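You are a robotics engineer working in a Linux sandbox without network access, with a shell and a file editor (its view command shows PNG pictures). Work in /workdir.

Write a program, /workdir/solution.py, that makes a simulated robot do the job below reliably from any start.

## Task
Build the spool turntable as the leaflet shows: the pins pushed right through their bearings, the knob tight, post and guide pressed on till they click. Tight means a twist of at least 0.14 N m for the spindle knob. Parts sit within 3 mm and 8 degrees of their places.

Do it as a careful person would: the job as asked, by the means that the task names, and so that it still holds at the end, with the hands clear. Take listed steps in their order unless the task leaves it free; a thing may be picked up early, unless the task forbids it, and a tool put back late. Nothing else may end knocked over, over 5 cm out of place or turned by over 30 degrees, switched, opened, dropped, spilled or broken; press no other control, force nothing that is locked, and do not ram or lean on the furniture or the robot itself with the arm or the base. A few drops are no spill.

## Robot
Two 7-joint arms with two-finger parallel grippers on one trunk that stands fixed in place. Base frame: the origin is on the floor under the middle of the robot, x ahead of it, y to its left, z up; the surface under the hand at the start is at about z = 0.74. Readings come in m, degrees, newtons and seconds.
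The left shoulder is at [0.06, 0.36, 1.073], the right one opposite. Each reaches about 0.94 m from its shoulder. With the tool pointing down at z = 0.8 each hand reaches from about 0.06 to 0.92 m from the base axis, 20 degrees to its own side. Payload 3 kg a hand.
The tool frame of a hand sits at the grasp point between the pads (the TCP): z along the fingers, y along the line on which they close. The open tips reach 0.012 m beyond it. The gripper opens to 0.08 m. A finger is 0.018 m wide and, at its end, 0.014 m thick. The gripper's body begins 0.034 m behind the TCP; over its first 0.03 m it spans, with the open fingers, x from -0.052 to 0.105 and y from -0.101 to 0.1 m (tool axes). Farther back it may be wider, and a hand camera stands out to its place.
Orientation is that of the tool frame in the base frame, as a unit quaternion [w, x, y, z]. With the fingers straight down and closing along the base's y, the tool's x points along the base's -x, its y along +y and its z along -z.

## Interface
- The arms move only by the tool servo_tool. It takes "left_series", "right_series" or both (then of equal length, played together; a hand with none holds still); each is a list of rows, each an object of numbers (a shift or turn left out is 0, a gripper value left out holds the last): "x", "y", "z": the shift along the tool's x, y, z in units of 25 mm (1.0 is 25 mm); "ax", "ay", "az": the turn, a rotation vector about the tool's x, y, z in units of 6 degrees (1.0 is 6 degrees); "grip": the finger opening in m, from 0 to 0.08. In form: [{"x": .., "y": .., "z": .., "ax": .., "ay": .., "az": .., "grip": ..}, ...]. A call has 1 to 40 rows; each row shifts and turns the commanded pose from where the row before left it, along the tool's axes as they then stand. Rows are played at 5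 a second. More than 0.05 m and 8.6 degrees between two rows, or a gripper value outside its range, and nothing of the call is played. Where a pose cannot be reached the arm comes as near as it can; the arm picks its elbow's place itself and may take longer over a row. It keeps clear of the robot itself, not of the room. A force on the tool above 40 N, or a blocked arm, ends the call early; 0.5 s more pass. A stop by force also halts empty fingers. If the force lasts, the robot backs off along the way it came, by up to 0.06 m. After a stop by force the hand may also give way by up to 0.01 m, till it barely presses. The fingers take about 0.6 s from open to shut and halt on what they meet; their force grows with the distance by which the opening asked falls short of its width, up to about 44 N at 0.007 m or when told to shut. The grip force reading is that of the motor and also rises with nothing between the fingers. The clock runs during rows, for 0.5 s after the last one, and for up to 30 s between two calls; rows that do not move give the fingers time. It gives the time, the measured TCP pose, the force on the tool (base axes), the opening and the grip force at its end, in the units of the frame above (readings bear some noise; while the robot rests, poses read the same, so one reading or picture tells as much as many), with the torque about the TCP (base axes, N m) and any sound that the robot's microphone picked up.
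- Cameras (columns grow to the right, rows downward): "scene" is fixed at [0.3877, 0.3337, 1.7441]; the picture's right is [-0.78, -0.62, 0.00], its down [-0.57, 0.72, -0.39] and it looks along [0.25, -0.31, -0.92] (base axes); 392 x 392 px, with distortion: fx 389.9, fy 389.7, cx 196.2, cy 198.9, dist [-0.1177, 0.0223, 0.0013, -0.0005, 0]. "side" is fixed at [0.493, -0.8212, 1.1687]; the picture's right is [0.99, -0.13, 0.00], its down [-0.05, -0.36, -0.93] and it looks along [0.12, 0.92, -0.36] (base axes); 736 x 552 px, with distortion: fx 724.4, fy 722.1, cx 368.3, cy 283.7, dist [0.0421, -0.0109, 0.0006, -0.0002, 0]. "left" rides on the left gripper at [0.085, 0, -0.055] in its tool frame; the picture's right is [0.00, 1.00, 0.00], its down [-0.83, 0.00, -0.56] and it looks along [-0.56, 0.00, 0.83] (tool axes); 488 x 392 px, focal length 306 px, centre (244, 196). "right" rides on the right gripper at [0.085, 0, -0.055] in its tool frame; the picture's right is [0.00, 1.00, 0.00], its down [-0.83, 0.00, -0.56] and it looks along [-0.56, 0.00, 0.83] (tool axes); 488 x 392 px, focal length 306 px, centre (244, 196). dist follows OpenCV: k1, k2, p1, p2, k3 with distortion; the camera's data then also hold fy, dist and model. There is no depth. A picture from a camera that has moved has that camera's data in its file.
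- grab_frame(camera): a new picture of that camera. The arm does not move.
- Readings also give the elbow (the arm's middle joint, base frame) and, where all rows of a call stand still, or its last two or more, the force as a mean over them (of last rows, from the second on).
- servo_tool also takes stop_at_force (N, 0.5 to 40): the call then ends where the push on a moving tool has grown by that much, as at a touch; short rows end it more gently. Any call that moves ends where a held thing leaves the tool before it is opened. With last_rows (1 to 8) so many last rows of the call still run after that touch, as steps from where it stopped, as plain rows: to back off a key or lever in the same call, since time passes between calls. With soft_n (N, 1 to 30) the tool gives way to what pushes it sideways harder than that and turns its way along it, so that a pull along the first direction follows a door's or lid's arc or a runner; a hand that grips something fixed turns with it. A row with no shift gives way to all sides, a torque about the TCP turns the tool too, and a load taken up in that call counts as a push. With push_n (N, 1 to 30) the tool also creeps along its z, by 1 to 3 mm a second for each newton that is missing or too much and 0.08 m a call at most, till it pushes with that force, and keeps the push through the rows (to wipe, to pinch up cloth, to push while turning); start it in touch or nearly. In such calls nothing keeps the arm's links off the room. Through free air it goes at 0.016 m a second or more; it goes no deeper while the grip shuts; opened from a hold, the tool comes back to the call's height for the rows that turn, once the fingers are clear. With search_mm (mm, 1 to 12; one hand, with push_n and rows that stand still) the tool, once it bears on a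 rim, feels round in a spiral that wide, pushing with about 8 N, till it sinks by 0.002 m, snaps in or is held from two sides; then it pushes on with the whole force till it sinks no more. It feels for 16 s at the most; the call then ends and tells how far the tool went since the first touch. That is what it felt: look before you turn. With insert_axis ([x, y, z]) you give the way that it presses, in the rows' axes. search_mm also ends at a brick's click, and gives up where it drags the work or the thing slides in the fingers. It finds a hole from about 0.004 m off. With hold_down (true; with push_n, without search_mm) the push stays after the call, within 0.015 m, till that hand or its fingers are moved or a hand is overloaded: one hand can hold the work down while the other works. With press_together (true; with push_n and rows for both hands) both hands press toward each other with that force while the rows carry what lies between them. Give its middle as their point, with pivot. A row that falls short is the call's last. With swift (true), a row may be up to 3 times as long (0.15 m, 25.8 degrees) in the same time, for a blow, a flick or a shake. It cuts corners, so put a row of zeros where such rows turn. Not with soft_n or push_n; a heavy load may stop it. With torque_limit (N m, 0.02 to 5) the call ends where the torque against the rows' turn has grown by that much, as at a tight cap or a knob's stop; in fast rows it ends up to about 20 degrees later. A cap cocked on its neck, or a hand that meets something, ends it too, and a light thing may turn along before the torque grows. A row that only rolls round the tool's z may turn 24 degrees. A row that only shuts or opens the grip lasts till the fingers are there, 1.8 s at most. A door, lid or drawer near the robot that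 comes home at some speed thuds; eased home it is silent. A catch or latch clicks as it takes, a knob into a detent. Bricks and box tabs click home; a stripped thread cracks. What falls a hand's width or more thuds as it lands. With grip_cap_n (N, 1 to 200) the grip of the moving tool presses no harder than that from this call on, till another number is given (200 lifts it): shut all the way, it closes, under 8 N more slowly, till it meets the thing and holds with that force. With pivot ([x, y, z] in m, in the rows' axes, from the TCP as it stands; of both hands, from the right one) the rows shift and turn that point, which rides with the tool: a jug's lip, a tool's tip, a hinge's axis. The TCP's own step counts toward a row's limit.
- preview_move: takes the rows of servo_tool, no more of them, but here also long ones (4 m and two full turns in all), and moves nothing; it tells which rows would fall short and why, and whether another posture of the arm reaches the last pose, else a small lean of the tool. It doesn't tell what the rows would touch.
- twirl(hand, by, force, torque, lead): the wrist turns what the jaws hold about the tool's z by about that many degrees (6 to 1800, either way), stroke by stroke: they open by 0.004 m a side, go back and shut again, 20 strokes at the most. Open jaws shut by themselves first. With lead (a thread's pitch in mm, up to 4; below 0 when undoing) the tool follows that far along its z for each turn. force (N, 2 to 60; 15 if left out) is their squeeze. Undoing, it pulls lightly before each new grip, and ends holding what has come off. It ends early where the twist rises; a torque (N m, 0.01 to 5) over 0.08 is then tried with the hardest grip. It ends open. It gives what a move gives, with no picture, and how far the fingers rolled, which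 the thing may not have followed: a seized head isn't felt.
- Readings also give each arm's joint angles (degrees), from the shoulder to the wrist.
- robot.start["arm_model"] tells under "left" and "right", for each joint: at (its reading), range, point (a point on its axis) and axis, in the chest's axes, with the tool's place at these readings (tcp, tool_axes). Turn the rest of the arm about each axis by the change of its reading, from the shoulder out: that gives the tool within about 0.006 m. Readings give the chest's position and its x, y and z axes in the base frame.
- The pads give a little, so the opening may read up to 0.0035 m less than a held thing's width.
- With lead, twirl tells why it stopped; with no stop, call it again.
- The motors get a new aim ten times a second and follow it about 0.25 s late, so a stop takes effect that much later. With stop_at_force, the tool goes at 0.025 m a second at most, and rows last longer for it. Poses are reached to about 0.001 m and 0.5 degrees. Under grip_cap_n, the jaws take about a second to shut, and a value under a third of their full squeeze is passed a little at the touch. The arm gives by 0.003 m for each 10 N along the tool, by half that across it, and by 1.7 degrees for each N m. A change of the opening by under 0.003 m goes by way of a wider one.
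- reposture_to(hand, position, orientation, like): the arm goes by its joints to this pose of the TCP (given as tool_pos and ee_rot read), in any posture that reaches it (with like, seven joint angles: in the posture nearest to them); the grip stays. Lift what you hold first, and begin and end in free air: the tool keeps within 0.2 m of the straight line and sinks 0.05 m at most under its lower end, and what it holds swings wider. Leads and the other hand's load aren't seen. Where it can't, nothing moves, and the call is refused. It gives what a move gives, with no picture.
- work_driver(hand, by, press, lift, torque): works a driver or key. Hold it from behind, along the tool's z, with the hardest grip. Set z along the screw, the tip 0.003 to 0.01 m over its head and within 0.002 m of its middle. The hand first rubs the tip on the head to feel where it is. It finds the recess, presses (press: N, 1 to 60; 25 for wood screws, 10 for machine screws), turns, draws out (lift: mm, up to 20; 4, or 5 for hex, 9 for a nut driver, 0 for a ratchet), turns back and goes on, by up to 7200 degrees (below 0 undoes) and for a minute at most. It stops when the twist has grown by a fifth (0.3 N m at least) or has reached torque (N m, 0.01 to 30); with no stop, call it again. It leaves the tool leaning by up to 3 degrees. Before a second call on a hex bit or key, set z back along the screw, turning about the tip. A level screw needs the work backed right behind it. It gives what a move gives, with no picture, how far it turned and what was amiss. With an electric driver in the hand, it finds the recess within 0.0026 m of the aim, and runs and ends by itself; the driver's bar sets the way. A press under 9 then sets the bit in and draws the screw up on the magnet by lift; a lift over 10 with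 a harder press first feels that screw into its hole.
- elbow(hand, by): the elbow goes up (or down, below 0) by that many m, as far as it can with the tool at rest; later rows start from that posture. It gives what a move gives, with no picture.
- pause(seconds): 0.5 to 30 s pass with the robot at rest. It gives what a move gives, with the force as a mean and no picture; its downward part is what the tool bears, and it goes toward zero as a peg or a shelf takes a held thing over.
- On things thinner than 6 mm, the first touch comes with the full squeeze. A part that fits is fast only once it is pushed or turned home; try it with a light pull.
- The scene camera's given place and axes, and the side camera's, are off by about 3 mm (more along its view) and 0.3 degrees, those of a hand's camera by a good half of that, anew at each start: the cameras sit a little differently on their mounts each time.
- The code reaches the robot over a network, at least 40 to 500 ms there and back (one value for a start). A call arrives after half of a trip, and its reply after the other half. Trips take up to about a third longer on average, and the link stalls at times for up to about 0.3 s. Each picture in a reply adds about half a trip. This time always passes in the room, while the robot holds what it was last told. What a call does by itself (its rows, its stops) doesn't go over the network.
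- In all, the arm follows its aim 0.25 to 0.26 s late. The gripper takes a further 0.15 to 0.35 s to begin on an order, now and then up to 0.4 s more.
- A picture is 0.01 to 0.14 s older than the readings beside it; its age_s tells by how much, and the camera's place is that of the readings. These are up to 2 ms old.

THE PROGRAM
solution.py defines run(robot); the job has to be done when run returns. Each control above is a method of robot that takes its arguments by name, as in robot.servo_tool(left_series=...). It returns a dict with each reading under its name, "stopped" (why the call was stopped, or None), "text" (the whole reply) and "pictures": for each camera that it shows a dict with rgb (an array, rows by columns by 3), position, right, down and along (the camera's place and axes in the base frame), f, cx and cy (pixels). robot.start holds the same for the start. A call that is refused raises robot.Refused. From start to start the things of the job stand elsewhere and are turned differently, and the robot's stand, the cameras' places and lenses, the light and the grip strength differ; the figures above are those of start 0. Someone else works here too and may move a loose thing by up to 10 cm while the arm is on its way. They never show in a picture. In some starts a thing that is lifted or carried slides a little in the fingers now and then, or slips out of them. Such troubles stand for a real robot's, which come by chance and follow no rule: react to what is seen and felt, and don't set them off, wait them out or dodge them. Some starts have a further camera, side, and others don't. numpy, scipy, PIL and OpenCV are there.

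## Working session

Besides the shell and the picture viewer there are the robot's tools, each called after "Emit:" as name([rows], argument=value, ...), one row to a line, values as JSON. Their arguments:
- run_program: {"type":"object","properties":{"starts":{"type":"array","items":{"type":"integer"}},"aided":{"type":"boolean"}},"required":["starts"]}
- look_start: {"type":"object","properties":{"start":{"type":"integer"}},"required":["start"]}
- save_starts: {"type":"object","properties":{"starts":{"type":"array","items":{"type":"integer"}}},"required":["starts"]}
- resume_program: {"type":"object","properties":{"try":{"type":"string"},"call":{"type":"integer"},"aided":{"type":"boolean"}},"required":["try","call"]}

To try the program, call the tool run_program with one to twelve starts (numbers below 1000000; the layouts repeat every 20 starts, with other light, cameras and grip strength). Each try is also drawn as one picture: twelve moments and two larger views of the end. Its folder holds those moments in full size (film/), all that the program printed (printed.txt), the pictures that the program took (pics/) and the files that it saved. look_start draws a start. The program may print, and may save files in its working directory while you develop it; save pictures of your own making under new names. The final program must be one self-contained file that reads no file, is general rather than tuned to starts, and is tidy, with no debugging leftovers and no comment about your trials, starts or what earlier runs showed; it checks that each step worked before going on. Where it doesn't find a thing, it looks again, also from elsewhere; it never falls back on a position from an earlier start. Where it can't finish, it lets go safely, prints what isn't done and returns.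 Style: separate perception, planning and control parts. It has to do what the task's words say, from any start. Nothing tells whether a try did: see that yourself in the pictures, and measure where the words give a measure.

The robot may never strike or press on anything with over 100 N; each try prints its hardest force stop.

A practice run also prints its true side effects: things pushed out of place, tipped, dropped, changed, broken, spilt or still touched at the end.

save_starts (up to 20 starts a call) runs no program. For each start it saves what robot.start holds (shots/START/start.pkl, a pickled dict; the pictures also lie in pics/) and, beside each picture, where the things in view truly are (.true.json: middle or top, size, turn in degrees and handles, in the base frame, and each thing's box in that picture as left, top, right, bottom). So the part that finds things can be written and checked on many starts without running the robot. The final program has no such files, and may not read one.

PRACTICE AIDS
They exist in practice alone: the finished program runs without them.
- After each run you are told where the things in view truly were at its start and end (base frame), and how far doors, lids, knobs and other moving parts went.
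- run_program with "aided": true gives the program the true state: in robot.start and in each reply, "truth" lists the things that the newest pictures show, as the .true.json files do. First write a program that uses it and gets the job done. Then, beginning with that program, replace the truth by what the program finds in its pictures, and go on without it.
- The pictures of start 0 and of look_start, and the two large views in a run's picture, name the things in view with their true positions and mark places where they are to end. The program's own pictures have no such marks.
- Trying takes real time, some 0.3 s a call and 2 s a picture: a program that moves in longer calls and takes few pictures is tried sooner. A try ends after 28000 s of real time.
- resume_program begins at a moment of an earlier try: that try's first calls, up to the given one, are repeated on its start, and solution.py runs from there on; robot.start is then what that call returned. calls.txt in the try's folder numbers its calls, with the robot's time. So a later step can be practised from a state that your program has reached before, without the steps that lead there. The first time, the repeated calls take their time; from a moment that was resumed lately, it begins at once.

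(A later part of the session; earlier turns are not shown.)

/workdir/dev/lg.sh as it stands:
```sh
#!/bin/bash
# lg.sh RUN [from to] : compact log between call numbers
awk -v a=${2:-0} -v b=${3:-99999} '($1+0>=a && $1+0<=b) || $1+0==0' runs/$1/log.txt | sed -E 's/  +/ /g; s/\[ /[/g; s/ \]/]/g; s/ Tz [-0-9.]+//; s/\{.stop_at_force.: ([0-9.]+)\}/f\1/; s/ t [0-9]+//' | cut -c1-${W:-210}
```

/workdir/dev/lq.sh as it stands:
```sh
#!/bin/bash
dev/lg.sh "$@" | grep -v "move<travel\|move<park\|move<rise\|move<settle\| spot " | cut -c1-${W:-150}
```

```bash
cd /workdir; cat dev/src/g_job.py
```

```text
# ======================================================================================
# The job
# ======================================================================================

class Bench:
    """Takes the hands and their cameras round the table and keeps track of what is on it."""

    def __init__(self, robot):
        self.hands = [Hand(robot, name) for name in ("right", "left")]
        self.planner = Planner()
        self.leads, self.reserved, self.rounds, self.troubled = {}, [], 0, False
        self.table_heights, self.snags = [], []
        self.work, self.base, self.done = BASE, None, []

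    def travel(self, hand, goal, opening=None):
        """Take a hand to a pose over the top of everything, with the other one out of the way."""
        for other in self.hands:
            if other is not hand:
                self.park(other)
        hand.move(*self.planner.route(hand.arm, hand.aim, goal, hand.travel_height),
                  opening=opening)

    def park(self, hand):
        if hand.pose.gap(hand.arm.rest)[0] > 0.02:
            hand.move(*self.planner.route(hand.arm, hand.aim, hand.arm.rest, hand.travel_height))

    def rise(self, hand):
        if hand.aim.p[2] < hand.travel_height - 5 * MM:
            hand.move(Pose((*hand.aim.p[:2], hand.travel_height), hand.aim.R), stride=0.012)

    def look_from(self, hand, pose):
        self.rise(hand)
        pose = pose.shifted(max(hand.travel_height - pose.p[2], 0) * Z)
        self.travel(hand, self.planner.eased(hand.arm, pose), None if hand.load else WIDE_OPEN)
        return hand.look()

    def nearer_hand(self, *points):
        return min(self.hands, key=lambda hand: sum(
            np.linalg.norm((point - hand.arm.shoulder)[:2]) ** 6 for point in points))

    def get_bearings(self):
        """Find the leaflet, the true places of the cameras and the base."""
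        hand = self.hands[0]
        self.planner.leaflet = find_leaflet(
            [self.look_from(hand, pointing_down((0.44, y, TABLE + 0.29), lean=-10))
             for y in (-0.08, 0.04, 0.16)], TABLE)
        pictures = self.look_round()
        for hand, views in pictures.items():
            hand.mount = find_mount(views)
            hand.cast = np.median([colour_cast(view) for view in views], axis=0)
            for view in views:
                view.recalibrate(hand.mount, hand.cast)
        self.take_stock(pictures)
        self.reserved = self.leads[BEARING.name][:1]
        self.locate_base()

    def look_round(self):
        self.rounds += 1
        return {hand: [self.look_from(hand, pose)
                       for pose in survey_poses(hand.arm.side, self.rounds - 1)]
                for hand in self.hands if not hand.load}

    def fallen_forms(self, part):
        """How else the part may lie, once something has gone wrong."""
        return [FALLEN[part]] if self.troubled and part in FALLEN else []

    def take_stock(self, pictures):
        """List for the base and each kind of part still needed where it may be."""
        needed = [step.part for step in STEPS[len(self.done):]]
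        kinds = [self.work, *{FAR_ROLLER if part is ROLLER else part for part in needed},
                 *self.fallen_forms(needed[0])]
        found = {part: distinct([sighting for views in pictures.values() for view in views
                                 for sighting in self.spot(view, part)]) for part in kinds}
        sure = [(part.shape, found[part][0].pose) for part in kinds
                if part.colour != GREY and found[part] and found[part][0].score > 0.45]
        self.leads = {part.name: [] for part in kinds}
        for part in kinds:
            self.leads[part.name] += [
                sighting.pose for sighting in found[part] if part.colour != GREY
                or not any(lies_on(sighting.pose.p, *body) for body in sure)][:6]

    def spot(self, view, part, near=None):
        """What looks like a loose part of this kind in a picture, best first."""
        leaflet = self.planner.leaflet
        spoken_for = [(self.base @ step.seat, 20 * MM) for step in self.done
                      if step.part.name == part.name]
        if part.name == ROLLER.name:
            spoken_for += [(pose, 12 * MM) for pose in self.reserved]

        def wanted(point):
            def distance(other):
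                return np.linalg.norm((point - other)[:2])
            return ((near is None or distance(near) < 40 * MM)
                    and min(distance(hand.arm.shoulder) for hand in self.hands) < 0.9
                    and not (leaflet and leaflet.hides(point, view.camera.p))
                    and all(distance(pose.p) > radius for pose, radius in spoken_for))
        return [found for found in detect(view, part, TABLE + 3 * MM, wanted) if found.score > 0.25]

    def search(self, part):
        """Places where the part may be, likeliest first, with a new look round as they run out."""
        for again in range(5):
            if again:
                self.troubled = True
                self.take_stock(self.look_round())
            for _ in range(14):
                if self.leads[part.name]:
                    yield self.leads[part.name].pop(0)

    def free_site(self, hand):
        """Look for a place on the table at which to turn a part."""
        views = [self.look_from(hand, pose) for pose in survey_poses(hand.arm.side, 0)]
        unusable = unusable_ground(views, self.litter(views, TABLE), self.base)
        return self.planner.free_site(hand.arm, unusable, self.obstacles())

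    def litter(self, views, floor, known=()):
        """Points on the floor where something other than the known bodies was seen or felt."""
        return np.vstack(self.snags + [clutter(view, floor, known) for view in views])

    def locate_base(self):
        for lead in itertools.chain([self.base] if self.base else [], self.search(self.work)):
            free = [hand for hand in self.hands if not hand.load or hand.load.part is not PLATTER]
            hand = max(free, key=lambda hand: hand.pose.gap(hand.arm.rest)[0])
            view = self.look_from(hand, viewpoint(lead.p, 0.33, lean=15))
            found = self.spot(view, self.work)
            if found and found[0].score > 0.35:
                self.base = found[0].pose
                return
        raise Impasse("the base is nowhere to be seen")

    def track_base(self, views):
        """Refit the base to new pictures. Tells whether it is still about where it was."""
        table = np.median(self.table_heights or self.base.p[2])
        found = follow(self.work.shape, Pose((*self.base.p[:2], table), self.base.R), views)
        moved, turned = found.pose.gap(self.base)
        if found.score < (0.35 if moved < 2 * MM and turned < 1.5 else 0.5):
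            return False
        self.base = found.pose
        free, _ = fit_pose(self.work.shape, self.base, views, leeway(3, 3, 3, 0, 0, 2),
                           (2, 1.5, 1.5))
        self.table_heights.append(free.p[2])
        return True

    def note(self, part, poses):
        """Put places where a part was just seen at the head of its list."""
        self.leads[part.name] = poses + [lead for lead in self.leads[part.name]
                                         if all(lead.gap(pose)[0] > 20 * MM for pose in poses)]

    def note_taken(self, part):
        """The place from which a part was just taken is now the last at which to look for it."""
        self.leads[part.name].append(self.leads[part.name].pop(0))

    def obstacles(self):
        """Points on the tall things that the hand's body has to stay above."""
        points = [self.base(self.work.shape.points)]
        if any(step.part is POST for step in STEPS[len(self.done) + 1:]):
            points += [Pose((*lead.p[:2], TABLE + 7.5 * MM))(POST.shape.points)
                       for lead in self.leads[POST.name][:1]]
        return np.vstack(points)

    def add(self, step):
        """Note that a part is in place: it belongs to the base from now on."""
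        solids = placed(step.part.outline.solids, step.seat)
        self.work = replace(self.work, shape=Shape(self.work.shape.solids + solids))
        if step.part is PLATTER:
            self.work = replace(self.work, colour=TEAL)
        self.done.append(step)
        self.troubled = False


class Job:
    """Builds the turntable step by step."""

    ATTEMPTS = 12

    def __init__(self, robot):
        self.bench = Bench(robot)
        self.planner = self.bench.planner
        self.fitters = {ROLLER.name: self.lay_on, PIN.name: self.slide_in,
                        PLATTER.name: self.lay_on, BEARING.name: self.press_in,
                        COLLAR.name: self.lay_on, KNOB.name: self.screw_on,
                        POST.name: self.click_on, GUIDE.name: self.click_on}
        self.menders = {PIN.name: self.pinch_home, BEARING.name: self.press_home,
                        KNOB.name: self.tighten}
        self.mends_left = self.misses = 0

    def run(self):
        try:
            self.bench.get_bearings()
            for step in STEPS[len(self.bench.done):]:
                self.install(step)
        except (Setback, Impasse) as trouble:
            print(f"Stopped: {trouble}.")
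        self.withdraw()
        left = [step.name for step in STEPS[len(self.bench.done):]]
        print(f"Not done: {', '.join(left)}." if left else "The turntable is built.")

    def install(self, step):
        """Fit one part. If it was let go at its seat but is not right, mend that first."""
        bench, name, hand = self.bench, step.part.name, None
        self.mends_left = 0
        for attempt in range(self.ATTEMPTS):
            try:
                if attempt:
                    self.regroup()
                if self.mends_left:
                    self.mends_left -= 1
                    bench.note(step.part, [bench.base @ step.seat])
                    if name in self.menders:
                        self.menders[name](hand, bench.base @ step.seat)
                else:
                    hand = hand if hand and hand.load else self.fetch(step)
                    self.fitters[name](hand, step, self.bring(hand, step))
                self.confirm(hand, step)
                bench.add(step)
                return
            except Setback as setback:
                print(f"{step.name}: {setback}.")
        raise Impasse(f"{step.name} failed {self.ATTEMPTS} times")

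    def regroup(self):
        """Get the hands clear after a setback. A grip that has failed twice is given up."""
        bench = self.bench
        bench.troubled = True
        for hand in bench.hands:
            if hand.load:
                hand.play([{}] * 3)
                hand.load.failures += 1
            if hand.has_lost_load:
                bench.note(hand.load.part, [Pose((*hand.pose.p[:2], TABLE))])
                hand.load = None
            bench.rise(hand)
            if hand.load and hand.load.failures >= 2:
                self.put_back(hand)
        bench.locate_base()

    def lower(self, hand, pose):
        """Take the load down to a pose on the table. Tells whether it got there."""
        self.bench.rise(hand)
        self.check_load(hand, hand.look())
        goal = pose @ hand.load.grip.inv()
        self.bench.travel(hand, goal.raised(40))
        if not hand.probe(goal.raised(16), stride=3 * MM):
            hand.settle(goal.raised(16))
            hand.probe(goal.raised(-8))
        return hand.pose.gap(goal)[0] < 6 * MM

    def set_down(self, hand, pose):
        if not self.lower(hand, pose):
            self.bench.snags += [pose.p + at(x, y).p
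                                 for x, y in itertools.product(range(-20, 21, 5), repeat=2)]
            raise Setback(f"there is no room to put the {hand.load.part.name} down")
        hand.release()
        self.bench.rise(hand)

    def put_back(self, hand):
        load = hand.load
        self.lower(hand, load.origin)
        hand.release()
        self.bench.note(load.part, [load.origin])

    def withdraw(self):
        """Put down what is still held and take the hands off the work."""
        for hand in self.bench.hands:
            try:
                if hand.load and not hand.has_lost_load:
                    self.put_back(hand)
                self.bench.rise(hand)
                self.bench.park(hand)
            except Setback as setback:
                print(f"The {hand.name} hand could not withdraw: {setback}.")

    # Taking a part

    def fetch(self, step):
        """Find the part for a step and take it. Gives the hand that holds it.

        One that cannot be taken as it is needed, because it has fallen over, lies too far out
        or lies against something, is first brought to a free site.
        """
        bench, part = self.bench, step.part
        for lead in bench.search(part):
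            hand = bench.nearer_hand(lead.p, bench.base.p)
            self.make_room(hand, step)
            sighting, views = self.size_up(hand, part, lead)
            if not sighting:
                continue
            form, pose = sighting.part, sighting.pose
            ways = WAYS_TO_TAKE.get(form, [form])
            way = ways[self.misses % len(ways)]
            best_seat = functools.partial(self.planner.best_seat, hand.arm)
            best_grasp = functools.partial(
                self.planner.best_grasp, hand.arm, way, pose, bench.obstacles(),
                bench.litter(views, pose.p[2], [(form.shape, pose)]))
            grasp = best_grasp(lambda grip: best_seat(step, bench.base, grip)[1])
            if way is part and self.planner.cramp(hand.arm, grasp) < 2.5:
                self.take(hand, part, pose, grasp)
                return hand
            stopover, site = replace(step, part=form, seat=LYING_PLACE), bench.free_site(hand)
            self.take(hand, way, pose, best_grasp(lambda grip: best_seat(stopover, site, grip)[1],
                                                  leans=range(-24, 25, 12)))
            self.set_down(hand, site @ best_seat(stopover, site, hand.load.grip)[0])
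            bench.note(part, [site @ LYING_PLACE @ at(x=10)])
            if form is not part:
                self.stand_up(hand, form, site)
        raise Impasse(f"no {part.name} is to be seen")

    def size_up(self, hand, part, lead):
        """Look from two sides for a part near a lead. Gives a sighting, if any, and the views."""
        bench = self.bench
        forms = [part, *bench.fallen_forms(part)]
        distance = 0.15 + 0.7 * np.ptp(part.shape.points, axis=0).max()
        yaw = wrap(lead.yaw, 180) if part is ROLLER else 0

        def look(point, side):
            return bench.look_from(hand, viewpoint(point, distance, yaw)
                                   @ at(y=80 * side * hand.arm.side))
        views = [look(lead(part.shape.middle), 1)]
        found = [sighting for form in forms for sighting in bench.spot(views[0], form)]
        if not found:
            return None, views
        rough = max(found, key=lambda sighting: sighting.score - 5 * sighting.pose.gap(lead)[0])
        middle = rough.pose(rough.part.shape.middle)
        if rough.pose.gap(lead)[0] > 30 * MM:
            views = [look(middle, 1)]
        views.append(look(middle, -1))
        placings = [refine(sighting, pair) for form in forms for pair in (views, views[::-1])
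                    for sighting in bench.spot(pair[0], form, middle)[:2]]
        placings = [one for one in placings if one.score > 0.36 and one.pose.p[2] > TABLE - 5 * MM]
        others = [other.pose for other in distinct(found)
                  if other.score > 0.3 and other.pose.gap(rough.pose)[0] > 20 * MM]
        if not placings:
            bench.leads[part.name] += others
            return None, views
        bench.note(part, others)
        sighting = best(placings)
        if sighting.part is FALLEN[POST] and sighting.pose.inv()(lead.p)[0] < 0:
            # Its ends look alike: the foot is taken to be the one nearer to where it came down.
            sighting.pose = sighting.pose @ at(yaw=180)
        bench.note(part, [sighting.pose])
        return sighting, views

    def take(self, hand, part, pose, grasp):
        self.bench.travel(hand, grasp.raised(30), (part.width + 12) * MM)
        now, support = fit_pose(part.shape, pose, [hand.look()], leeway(1, 1, 0, 0, 0, 0))
        if support < 0.35:
            raise Setback(f"the {part.name} is no longer where it was seen")
        grasp = grasp.shifted(now.p - pose.p)
        overlap = (now(part.shape.points)[:, 2].max() - grasp.p[2] + TIP) / MM
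        if (not self.reach_down(hand, grasp, min(overlap - 2.5, 6))
                or not -3 < hand.grasp(part.width) - part.width < 2):
            self.bench.snags += [grasp(at(x, side * (part.width / 2 + 8)).p)
                                 for x in np.linspace(-9, 9, 25) for side in (-1, 1)]
            self.misses += 1
            hand.set_opening((part.width + 12) * MM)
            raise Setback(f"the jaws did not get hold of the {part.name}")
        # The pads centre the part and set it square to themselves.
        tool = Pose(hand.pose.p, swing(grasp.y, grasp.y * (1, 1, 0)) @ grasp.R)
        grip = tool.inv() @ now.righted(part.shape.middle, now.z - now.z @ tool.y * tool.y)
        hand.load = Load(part, Pose(grip.p * (1, 0, 1), grip.R), now)
        self.bench.note_taken(part)
        self.misses = 0

    @staticmethod
    def reach_down(hand, grasp, slack=4.0):
        """Lower the open jaws round a part. Tells whether they got within slack (mm) of there."""
        if hand.probe(grasp.raised(14), stride=4 * MM):
            return False
        hand.settle(grasp.raised(14))
        touched = hand.probe(grasp, stride=2 * MM)
        short = hand.pose.p[2] - grasp.p[2]
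        if touched:
            hand.move(hand.aim.raised(0.5))
        return short < slack * MM

    def stand_up(self, hand, part, site):
        """Take a part that lies at a free site with the hand aslant, and turn it upright."""
        lying = site @ LYING_PLACE
        self.take(hand, part, lying, lying @ pointing_down(at(-2, 0, 14).p, lean=-30))

        def headroom(lean):
            held = pointing_down(np.zeros(3), lean=lean) @ hand.load.grip
            return -held(part.shape.points)[:, 2].min()
        lean = 60 if headroom(60) > 25 * MM else 53
        self.set_down(hand, site @ pointing_down(headroom(lean) * Z, lean=lean) @ hand.load.grip)
        self.bench.note(part, [site @ at(x=-9, yaw=90)])

    def lay_down_post(self, hand):
        """Lay down the post, which is held foot up, so that it is stood up the other way."""
        site = self.bench.free_site(hand)
        self.set_down(hand, site)
        self.bench.note(POST, [site])
        self.take(hand, POST, site, site @ pointing_down(at(9, 0, 34.5).p, lean=60))
        self.set_down(hand, site @ LYING_PLACE @ TOPPLED_POST)
        self.bench.note(POST, [site @ LYING_PLACE @ at(x=-15)])

    def make_room(self, hand, step):
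        """Slide the base by its spindle if a step is awkward to reach where it stands."""
        bench = self.bench
        if not self.planner.base_shift(bench.base, [(hand.arm, step)], np.zeros((0, 3))).any():
            return
        mover = bench.nearer_hand(bench.base.p)
        view = bench.look_from(mover, viewpoint(bench.base.p, 0.36, lean=25))
        if not bench.track_base([view]):
            bench.locate_base()
            raise Setback("the base had been moved")
        work = [(hand.arm, step)] + [(other.arm, later) for other in bench.hands
                                     for later in STEPS if later.part is PLATTER]
        litter = clutter(view, bench.base.p[2], [(bench.work.shape, bench.base)])
        shift = self.planner.base_shift(bench.base, work, litter)
        grasp = self.planner.best_grasp(mover.arm, BASE, bench.base, np.zeros((0, 3)),
                                        np.zeros((0, 3)), lambda grip: 0)
        bench.travel(mover, grasp.raised(20), 0.045)
        if not bench.track_base([mover.look()]) or mover.probe(grasp, stride=2 * MM):
            raise Setback("the spindle is not where it was seen")
        mover.grasp(BASE.width)
        try:
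            mover.probe(mover.aim.shifted(shift), force=6, stride=4 * MM)
        finally:
            mover.release()
        bench.base = bench.base.shifted((mover.pose.p - grasp.p) * (1, 1, 0))
        bench.locate_base()

    # Putting it in

    def bring(self, hand, step):
        """Carry the load to just short of its seat, by sight. Gives the seat's pose."""
        bench, load = self.bench, hand.load
        bench.rise(hand)
        for _ in range(3):
            seat, _ = self.planner.best_seat(hand.arm, step, bench.base, load.grip)

            def ready():
                return bench.base @ seat @ at(*step.lead) @ load.grip.inv()
            middle = ready().p if step.part in (POST, GUIDE) else bench.base.p
            overview = bench.look_from(hand, Pose(middle, ready().R))
            self.check_load(hand, overview)
            if bench.track_base([overview]):
                bench.travel(hand, ready().raised(12))
                if hand.probe(ready(), stride=3 * MM) and hand.pose.p[2] > ready().p[2]:
                    raise Setback("the hand met something on the way down")
                near = hand.look()
                self.check_load(hand, near)
                if bench.track_base([overview, near]):
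                    hand.settle(ready())
                    return bench.base @ seat
            bench.locate_base()
        raise Setback("the base does not show where it should")

    def check_load(self, hand, view):
        load = hand.load
        if hand.has_lost_load:
            raise Setback(f"the {load.part.name} is no longer in the hand")
        load.grip = fit_held(view, load.part, load.grip).pose
        view.held = [(load.part.shape, view.tool @ load.grip)]

    def sink(self, hand, step, seat):
        """Lower the load till it, or the fingertips, rest about where they should."""
        goal = seat @ hand.load.grip.inv()
        goal = goal.shifted(max(self.bench.base.p[2] + step.ledge * MM + TIP - goal.p[2], 0) * Z)

        def is_stuck():
            return hand.pose.p[2] > goal.p[2] + step.slack * MM

        def feel_down(place):
            if not hand.probe(place.raised(-3.5)):
                raise Setback("nothing bears the part at its place")
        feel_down(goal)
        back = goal.y * np.sign((goal.p - hand.pose.p) @ goal.y)
        for aside in step.asides:
            if is_stuck():
                place, clear = goal.shifted(aside * MM * back), hand.aim.raised(3)
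                hand.move(clear, Pose((*place.p[:2], clear.p[2]), place.R))
                feel_down(place)
        if is_stuck():
            hand.bear_down(6, [{}] * 4, search_mm=3)
        if is_stuck():
            raise Setback("the part does not go down")

    def let_go(self, hand):
        hand.release()
        self.mends_left = 2

    def lay_on(self, hand, step, seat):
        self.sink(hand, step, seat)
        hand.move(hand.aim.raised(0.7))
        self.let_go(hand)

    def press_in(self, hand, step, seat):
        self.lay_on(hand, step, seat)
        self.press_home(hand, seat)

    def press_home(self, hand, seat):
        """Push the bearing into its pocket with the fingertips."""
        pose = self.hover(hand, seat, (0, 0, 14), range(0, 360, 15), 13)
        hand.probe(pose, force=8)

    def hover(self, hand, frame, point, yaws, opening):
        """Take the empty hand to just over a point (mm), turned the easiest of these ways."""
        pose = min((frame @ pointing_down(np.array(point) * MM, yaw) for yaw in yaws),
                   key=lambda pose: self.planner.cost(hand.arm, pose))
        if self.planner.clearance(pose) < 5 * MM:
            raise Setback("there is no room for the hand")
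        self.bench.rise(hand)
        self.bench.travel(hand, pose.raised(22), opening * MM)
        return pose

    def slide_in(self, hand, step, seat):
        """Start the pin in its hole, then push it through while bearing on the light base."""
        bench, goal = self.bench, seat.raised(0.2 + 0.8 * hand.load.failures) @ hand.load.grip.inv()

        def slide(millimetres):
            hand.bear_down(3, [{}] * 2 + rows_along(
                goal, [goal.shifted(millimetres * MM * seat.x)], 1.5 * MM))
        for short in (25, 22):
            hand.move(goal.shifted(-short * MM * seat.x))
        hand.probe(goal.shifted(-16 * MM * seat.x))
        if hand.probe(hand.aim.raised(-4)):
            slide(16)
            hand.probe(hand.aim.shifted(((goal.p - hand.pose.p) @ seat.x + 2 * MM) * seat.x))
            view = hand.look()
            self.check_load(hand, view)
            seen = bench.track_base([view])
            short = ((bench.base @ step.seat).p - view.tool(hand.load.grip.p)) @ seat.x / MM
            if seen and short < 7:
                self.let_go(hand)
                if short > 1:
                    self.pinch_home(hand, bench.base @ step.seat)
                return
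            slide(min(short - 17, -1))
        hand.move(hand.aim.shifted(-10 * MM * seat.x), stride=2 * MM)
        raise Setback("the pin did not go through")

    def pinch_home(self, hand, seat):
        """Squeeze the pin's head and the far side of its fork together."""
        if not self.reach_down(hand, self.hover(hand, seat, (8, 0, 18.5), (90, -90), 52)):
            raise Setback("the jaws do not get round the fork")
        span = hand.grasp(PIN_LENGTH)
        hand.release()
        if span > PIN_LENGTH + 1.2:
            raise Setback("the pin is not right through")

    def click_on(self, hand, step, seat):
        hand.clicked = False
        self.sink(hand, step, seat)
        for force in (12, 22):
            hand.probe(hand.aim.raised(-16), force=force, stride=2 * MM)
            if hand.clicked:
                self.let_go(hand)
                return
        if step.part is POST and (hand.pose @ hand.load.grip).p[2] < seat.p[2] + 3 * MM:
            self.lay_down_post(hand)
        raise Setback("there was no click")

    def screw_on(self, hand, step, seat):
        self.sink(hand, step, seat.raised(8.3))
        self.wind(hand)
        self.let_go(hand)
        self.tighten(hand, seat)

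    @staticmethod
    def wind(hand):
        """Turn the knob as far as the wrist goes. Tells whether it has come to bear."""
        rows = [{"az": 3.75}] * int((hand.arm.twist(hand.pose) + Arm.TWIST + 10) / 22.5)
        return "torque" in hand.bear_down(8, [{}] * 2 + rows + [{}] * 2, torque_limit=0.09)

    def tighten(self, hand, seat):
        """Turn the knob down stroke by stroke, bearing on it so that the base stays put."""
        height, snug = seat(KNOB.grip_point[2] * MM * Z)[2], False
        if hand.pose.p[2] > height + 20 * MM and not self.reach_down(hand, self.hover(
                hand, seat, KNOB.grip_point, range(0, 360, 15), KNOB.width + 12)):
            raise Setback("the jaws do not get round the knob")
        for _ in range(18):
            axis = hand.pose.p
            hand.roll(-45 * int((Arm.TWIST + 10 - hand.arm.twist(hand.pose)) / 45))
            hand.move(pointing_down((*axis[:2], height), hand.pose.yaw))
            hand.set_opening(0)
            if abs(hand.width / MM - KNOB.width) > 3:
                hand.release()
                raise Setback("the knob is not on the spindle")
            tight = snug and "torque" in hand.bear_down(20, [{}] * 5 + [{"az": 0.25}] * 30,
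                                                        torque_limit=KNOB_TORQUE)
            snug = tight or self.wind(hand)
            hand.release()
            if tight:
                self.bench.locate_base()
                return
        raise Setback("the knob does not get tight")

    def confirm(self, hand, step):
        """Look whether the part sits in its place, if need be from several sides."""
        bench, part, yaw = self.bench, step.part, hand.aim.yaw
        for aside in (0, 50, -50):
            seat = bench.base @ step.seat
            view = bench.look_from(hand, pointing_down(
                seat.p if part in (POST, GUIDE) else bench.base.p, yaw) @ at(y=aside))
            view.held = [(part.shape, seat)]
            if not bench.track_base([view]):
                bench.locate_base()
                continue
            view.held = [(bench.work.shape, bench.base)]
            if shows_at(view, part, bench.base @ step.seat, np.where(step.lead, 3, 0.3)):
                return
        raise Setback("the part does not show in its place")


def run(robot):
    Job(robot).run()
```

```bash
cd /workdir; W=200 dev/lq.sh 044_start70 228 276; echo ......; W=200 dev/lq.sh 044_start70 405 580
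```

```text
228 follow [663.7 53.2 739.7]|-91 d [-0.9 -0.3 -0.] 0.6 0.78
228 STEP platter on the spindle
233 refine platter [625.2 -244.4 745.9]|36 0.65 
233 refine platter [625.2 -244.4 745.9]|36 0.65 
233 grasp plan [625.2 -244.4 766.9]|66 lean 0 cramp 0.0
235 take [626.2 -244. 745.9]|36 d [1.1 0.4 0.] 0.0 0.72
236 > r probe<reach_down 4 f3.0 [627.5 -243.1 781.4]|66 F [0.2 0.2 0.4] w 47.0 0 
239 settle err [0.1 -0.2 0.7]
240 > r probe<reach_down 8 f3.0 [625.9 -244.1 767.]|66 F [-0.2 0.8 1.] w 47.0 0 
241 . r set_opening<grasp 1 [625.8 -244.2 766.9]|66 F [0.2 -0.4 0.3] w 38.0 0 
242 . r set_opening<grasp 1 [625.8 -244.2 766.8]|66 F [0.3 0.7 0.3] w 35.4 30 
245 held platter [-0.2 0.1 20.8] d [0.1 0.1 -0.2] [-0. 0. 0.] 0.62
245 follow [662.5 52. 739.7]|-91 d [-1.2 -1.2 0.] -0.0 0.6
247 > r probe<bring 5 f3.0 [661.9 51.5 826.6]|-1 F [-0.1 0.5 -0.8] w 35.4 30 
248 held platter [-0.2 0.1 20.7] d [-0. -0. -0.1] [-0. 0. 0.] 0.62
248 follow [662.6 52.1 739.7]|-91 d [0.1 0. 0.] -0.0 0.62
251 settle err [-0.9 -0.3 -1.2]
252 > r probe<feel_down 33 f3.0 STOP [663.2 50.9 795.2]|-1 F [-0.8 -0.6 0.4] w 35.3 29 
253 > r probe<feel_down 6 f3.0 STOP [663.3 51. 795.2]|-1 F [-0.3 -0.2 1.3] w 35.3 30 
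254 > r bear_down<sink 4 {'push_n': 6, 'search_mm': 3} [665. 53.4 794.9]|-2 F [-4.9 2.3 5.1] w 35.3 30 ['the right tool went since the first touch: [0.0015, 0.0021, -0.0001]']
255 . r bear_down<sink 1 [664.9 52.7 795.]|-1 F [-2.5 1.5 0.7] w 35.3 31 
255 SETBACK the part does not go down
256 . r regroup<install 3 [664.9 52.6 795.]|-1 F [-3.6 2.1 0.9] w 35.3 30 
263 held platter [0.1 -0. 26.4] d [0.3 -0.1 5.7] [0. -0.1 -0.] 0.57
263 follow [665. 51.8 739.7]|-93 d [-0.8 -0.8 0.] 0.0 0.65
265 > r probe<bring 5 f3.0 [666.1 52.1 833.9]|-3 F [-0.5 1.5 -1.4] w 35.0 30 
266 held platter [0.1 -0. 26.4] d [0. -0. -0.] [0. 0. -0.] 0.54
266 follow [665.1 51.8 739.7]|-93 d [0.1 0. 0.] 0.0 0.66
269 settle err [0.5 -0.2 0.7]
270 > r probe<feel_down 34 f3.0 STOP [666.1 52. 798.6]|-3 F [-0.3 -0.3 -0.3] w 35.0 30 
271 > r probe<feel_down 4 f3.0 STOP [666. 52.1 798.6]|-3 F [0.3 0.5 -0.9] w 35.0 30 
272 . r move<lay_on 1 [666. 52. 799.1]|-3 F [-0.4 -0.3 -1.5] w 35.0 30 
273 . r set_opening<release 1 [666.4 52.1 799.4]|-3 F [0.2 -0.2 -0.4] w 43.7 0 
276 follow [665.3 51.7 739.7]|-93 d [0.1 -0.1 0.] -0.2 0.74
276 STEP bearing in the hub
......
405 . l move<tighten 1 [669.3 57.3 808.3]|64 F [0.1 1. 0.6] w 38.4 0 
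406 . l set_opening<tighten 1 [669.4 57.4 808.4]|64 F [-0.7 -0.6 0.] w 29.1 31 
407 > l bear_down<wind 16 {'push_n': 8, 'torque_limit': 0.09} STOP [671.5 57.6 807.5]|168 F [1.7 0.4 -0.9] w 29.1 30 ['stopped in row 15 (left hand): the torque grew by the amount asked; the commanded
408 . l set_opening<release 1 [671.5 57.7 807.5]|168 F [1.2 -1.7 0.2] w 38.3 0 
409 . l roll<tighten 10 [671. 57.3 807.3]|33 F [0.1 -0.1 -0.7] w 38.3 0 
410 . l move<tighten 1 [670.7 57.4 808.7]|33 F [-0.1 -0.9 0.3] w 38.3 0 
411 . l set_opening<tighten 1 [670.9 58.1 808.6]|33 F [-0.8 1.5 1.5] w 28.4 30 
412 > l bear_down<tighten 35 {'push_n': 20, 'torque_limit': 0.26} STOP [671.6 57.8 807.5]|18 F [-0.9 -0.6 1.3] w 28.4 30 ['stopped in row 17 (left hand): the torque grew by the amount asked; the comma
413 . l set_opening<release 1 [671.6 57.8 807.5]|18 F [-0.7 0.4 -0.5] w 37.3 0 
418 follow [670.2 56.8 739.7]|55 d [0.8 -0.4 -0.] 1.2 0.65
418 STEP post clicked into its socket
422 refine post [708.4 199.6 746.2]|0 0.75 
422 refine post [675.5 224.3 751.]|0 0.13 
422 refine post [708.4 199.6 746.2]|0 0.74 
422 grasp plan [708.4 199.6 790.2]|15 lean 0 cramp 0.0
424 take [708.5 199.7 746.2]|0 d [0.1 0.1 -0.] 0.0 0.81
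425 > l probe<reach_down 5 f3.0 [708.1 200.8 801.8]|15 F [0. -0.3 -0.6] w 25.7 0 
428 settle err [0.1 0.3 -0.9]
429 > l probe<reach_down 7 f3.0 [708.3 200.5 790.1]|15 F [0.5 0.3 0.7] w 25.7 0 
430 . l set_opening<grasp 1 [708.3 200.5 790.3]|15 F [0.1 -0.5 0.5] w 16.7 0 
431 . l set_opening<grasp 1 [708.3 200.5 790.2]|15 F [0.7 0.1 0.2] w 14.0 30 
434 held post [0.3 -0.2 44.] d [0.2 -0.2 -0.] [0. 0. 0.] 0.56
434 follow [670. 56.9 739.7]|56 d [-0.2 0.1 -0.] 0.3 0.57
436 > l probe<bring 5 f3.0 [739.1 157.7 807.6]|-19 F [-0.3 -0.6 0.2] w 14.0 30 
437 held post [0.3 -0.4 44.] d [0.1 -0.2 -0.] [0. 0. 0.] 0.7
437 follow [669.9 56.9 739.7]|56 d [-0.1 0. -0.] 0.1 0.51
439 settle err [0.3 -0.5 -0.3]
440 > l probe<feel_down 18 f3.0 STOP [738.9 158. 798.1]|-19 F [-0.5 0.3 -0.2] w 14.0 30 
441 > l probe<feel_down 9 f3.0 STOP [738.9 158. 798.1]|-19 F [-0.3 0. 0.3] w 14.0 30 
442 > l probe<click_on 9 f12 STOP [739.2 158.9 797.5]|-19 F [-0.3 1.1 0.1] w 14.0 30 
443 > l probe<click_on 8 f12 STOP [739.5 158.3 791.2]|-19 F [-0.2 -0.2 0.] w 14.0 29 
444 > l probe<click_on 5 f12 STOP [739.5 158.2 791.2]|-19 F [0.5 -0.1 0.7] w 14.0 31 
445 > l probe<click_on 9 f22 STOP [741.8 158.1 790.8]|-19 F [-0.5 0.2 1.8] w 14.0 30 
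446 > l probe<click_on 8 f22 STOP [744. 157.3 790.5]|-19 F [-0.4 -1. 2.] w 14.0 30 
447 > l probe<click_on 8 f22 STOP [744.2 157.6 790.4]|-19 F [0.2 0.2 2.8] w 14.1 30 
457 held post [0.4 -0.2 50.8] d [0. 0.2 6.8] [0. 1. -0.] 0.54
459 > l probe<lower 8 f3.0 [539.6 554. 807.4]|-15 F [0.1 -0.7 -0.3] w 14.0 30 
462 settle err [-0.1 -1.3 0.4]
463 > l probe<lower 21 f3.0 [539.7 553.8 784.4]|-15 F [1.1 0.6 -0.2] w 14.0 30 
463 SETBACK there is no room to put the post down
464 . l regroup<install 3 [539.6 553.8 784.4]|-15 F [0.6 -0.7 0.1] w 14.0 30 
469 held post [0.7 -0.1 50.8] d [0.3 0.1 0.] [0. -0. -0.] 0.53
469 follow [669.7 57.1 739.7]|-91 d [-0.1 0. -0.] 0.1 0.78
471 > l probe<bring 5 f3.0 [670. -65.8 815.6]|-31 F [-0.8 0.1 1.1] w 14.0 31 
472 held post [1.1 -0.1 50.9] d [0.4 0. 0.] [0. -0. -0.] 0.5
472 follow [669.8 57.1 739.7]|-91 d [0.1 -0. 0.] 0.0 0.78
475 settle err [1.4 -0.6 0.7]
476 > l probe<feel_down 18 f3.0 STOP [670.1 -65.1 805.2]|-30 F [0.4 -0.2 0.5] w 14.0 30 
477 > l probe<feel_down 9 f3.0 STOP [670.2 -65.2 805.3]|-30 F [0.2 -0.1 1.5] w 14.0 30 
478 > l probe<click_on 9 f12 STOP [671. -65.9 805.3]|-30 F [-0.5 0.1 1.1] w 14.0 30 
479 > l probe<click_on 9 f12 STOP [670.8 -65.7 805.3]|-30 F [0.2 -0.2 1.7] w 14.0 30 
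480 > l probe<click_on 9 f22 STOP [674. -67.5 804.1]|-30 F [1.2 -0.6 2.1] w 14.1 30 
481 > l probe<click_on 8 f22 [674.5 -68.4 795.2]|-30 F [-2. -0.1 12.4] w 14.0 30 
491 held post [1.1 -0.5 47.2] d [0. -0.4 -3.7] [0. -0.5 0.] 0.44
493 > l probe<lower 9 f3.0 [586.8 339.9 802.3]|-45 F [0.1 -0.3 -1.1] w 13.8 30 
496 settle err [-0.4 -0. -0.9]
497 > l probe<lower 20 f3.0 STOP [585.3 340.3 791.]|-45 F [-0.2 -1.2 0.7] w 13.8 31 
498 > l probe<lower 10 f3.0 STOP [585.3 340.3 791.]|-45 F [-0.1 0. -0.5] w 13.8 30 
499 . l set_opening<release 1 [585.3 340.3 790.9]|-45 F [0.4 0.1 0.1] w 22.9 0 
500 grasp plan [589.5 332.8 774.5]|-60 lean 60 cramp 0.0
502 take [583.9 340.9 740.]|-60 d [-1.1 0.3 0.] 0.0 0.84
503 > l probe<reach_down 4 f3.0 [587.2 333.6 788.3]|-60 F [-0.8 -0.8 -0.5] w 25.8 0 
506 settle err [-0.7 -0. -0.]
507 > l probe<reach_down 7 f3.0 [588.1 333.4 775.2]|-60 F [-0.8 0.2 -0.5] w 25.8 0 
508 . l set_opening<grasp 1 [588.1 333.1 775.2]|-60 F [0.4 0.3 -0.7] w 16.8 0 
509 . l set_opening<grasp 1 [588. 333.1 775.2]|-60 F [0.4 0.5 0.1] w 13.6 30 
511 held post [-25.3 0.2 25.2] d [0.8 0.2 0.] [0. -0. 0.] 0.76
513 > l probe<lower 9 f3.0 [648.3 231.3 773.3]|-60 F [-0.3 -0.6 -1.2] w 13.6 30 
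516 settle err [0.1 -0.1 -0.4]
517 > l probe<lower 20 f3.0 STOP [648.1 231.7 762.7]|-60 F [0.2 -0.3 -0.4] w 13.6 29 
518 > l probe<lower 12 f3.0 STOP [648.1 231.8 762.7]|-60 F [-0.4 0.6 0.2] w 13.6 30 
518 SETBACK there is no room to put the post down
519 . l regroup<install 3 [647.8 231.3 762.7]|-60 F [0.2 -0.5 0.7] w 13.6 30 
524 held post [-25.3 0.1 27.1] d [0. -0.1 1.9] [-0. 0.6 -0.] 0.77
524 follow [660.4 72.1 739.7]|-22 d [0.2 0.2 -0.] 5.9 0.61
526 > l probe<bring 5 f3.0 [766. 19.7 798.8]|-127 F [-0.2 -0.6 -0.3] w 13.6 30 
527 held post [-25.2 0.1 27.1] d [0.1 -0. -0.] [-0. 0. -0.] 0.79
527 follow [660.3 72. 739.7]|-22 d [-0. -0.1 -0.] 0.0 0.54
530 settle err [1.2 1.1 -0.3]
531 > l probe<feel_down 18 f3.0 [767.2 19.3 778.]|-127 F [-1.2 -0.9 -0.5] w 13.6 30 
531 SETBACK nothing bears the part at its place
532 . l regroup<install 3 [767.2 19.2 778.]|-127 F [0.1 0.3 -0.4] w 13.6 30 
534 held post [-25.2 0.1 27.1] d [0. 0. -0.] [-0. 0. -0.] 0.74
536 > l probe<lower 8 f3.0 [588. 331.5 790.8]|-60 F [0.5 -0.6 0.4] w 13.6 30 
539 settle err [-0.2 -0.6 -0.5]
540 > l probe<lower 20 f3.0 STOP [588.7 330.8 776.7]|-60 F [-0.3 -0.7 0.9] w 13.6 31 
541 > l probe<lower 8 f3.0 STOP [588.7 330.7 776.7]|-60 F [-0.1 -0.6 -0.2] w 13.6 30 
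542 . l set_opening<release 1 [588.8 330.8 776.7]|-60 F [0.5 -0.6 0.4] w 22.6 0 
549 refine post [584.1 339. 745.8]|0 0.71 
549 refine post [593.1 333.1 749.7]|0 0.14 
549 refine post [584.2 339. 745.8]|0 0.71 
549 refine post [602.7 323.6 746.9]|142 0.14 FALLEN 
549 refine post [605.7 353.8 743.1]|-146 0.17 FALLEN 
549 grasp plan [584.2 339. 789.8]|-45 lean 0 cramp 0.0
551 take [584.4 338.4 745.8]|0 d [0.3 -0.5 0.] 0.0 0.85
552 > l probe<reach_down 5 f3.0 [585.3 338.3 802.9]|-45 F [0.7 1.1 0.5] w 26.1 0 
555 settle err [0.3 0.9 -0.6]
556 > l probe<reach_down 7 f3.0 [584.9 338.2 789.8]|-45 F [-0.3 -0.8 0.3] w 26.1 0 
557 . l set_opening<grasp 1 [584.8 338.2 789.8]|-45 F [-0.6 0. -0.6] w 16.2 0 
558 . l set_opening<grasp 1 [584.8 338.2 789.8]|-45 F [-0.3 0.4 -0.4] w 14.2 30 
561 held post [0.6 0. 44.1] d [0.2 0. 0.] [-0. -0. -0.] 0.77
561 follow [660.6 72.3 739.7]|-126 d [0.2 0.2 -0.] 0.0 0.75
563 > l probe<bring 4 f3.0 [589.5 -25.6 808.]|-21 F [0.5 -0.6 0.] w 14.2 30 
564 held post [0.6 0. 44.2] d [0. -0. 0.] [-0. -0. -0.] 0.81
564 follow [660.6 72.3 739.7]|-126 d [0. -0. -0.] -0.0 0.74
567 settle err [1. -0.1 0.1]
568 > l probe<feel_down 18 f3.0 STOP [589.1 -25.7 791.9]|-21 F [-0.5 0.8 -2.2] w 14.2 30 ['heard: snap']
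569 > l probe<feel_down 4 f3.0 STOP [589.2 -25.9 791.9]|-21 F [0.8 0.2 0.4] w 14.2 30 
570 > l probe<click_on 9 f12 STOP [589.2 -25.8 791.9]|-21 F [0.2 0.5 0.] w 14.2 30 
571 > l probe<click_on 8 f12 STOP [589.2 -25.8 791.9]|-21 F [0.6 0.8 -1.] w 14.2 30 
572 . l set_opening<release 1 [589. -26.3 791.9]|-21 F [-0.2 0. 0.5] w 23.2 0 
575 follow [660.2 72.2 739.7]|-126 d [-0.4 -0.1 -0.] 0.1 0.74
575 STEP guide clicked onto the post
579 refine guide [554.2 35.9 740.4]|149 0.75 
579 refine guide [554.2 35.9 740.4]|-31 0.74 
579 refine guide [550.9 30.8 733.6]|-133 0.29 5
579 grasp plan [554.2 35.9 770.4]|-121 lean 0 cramp 0.0
```

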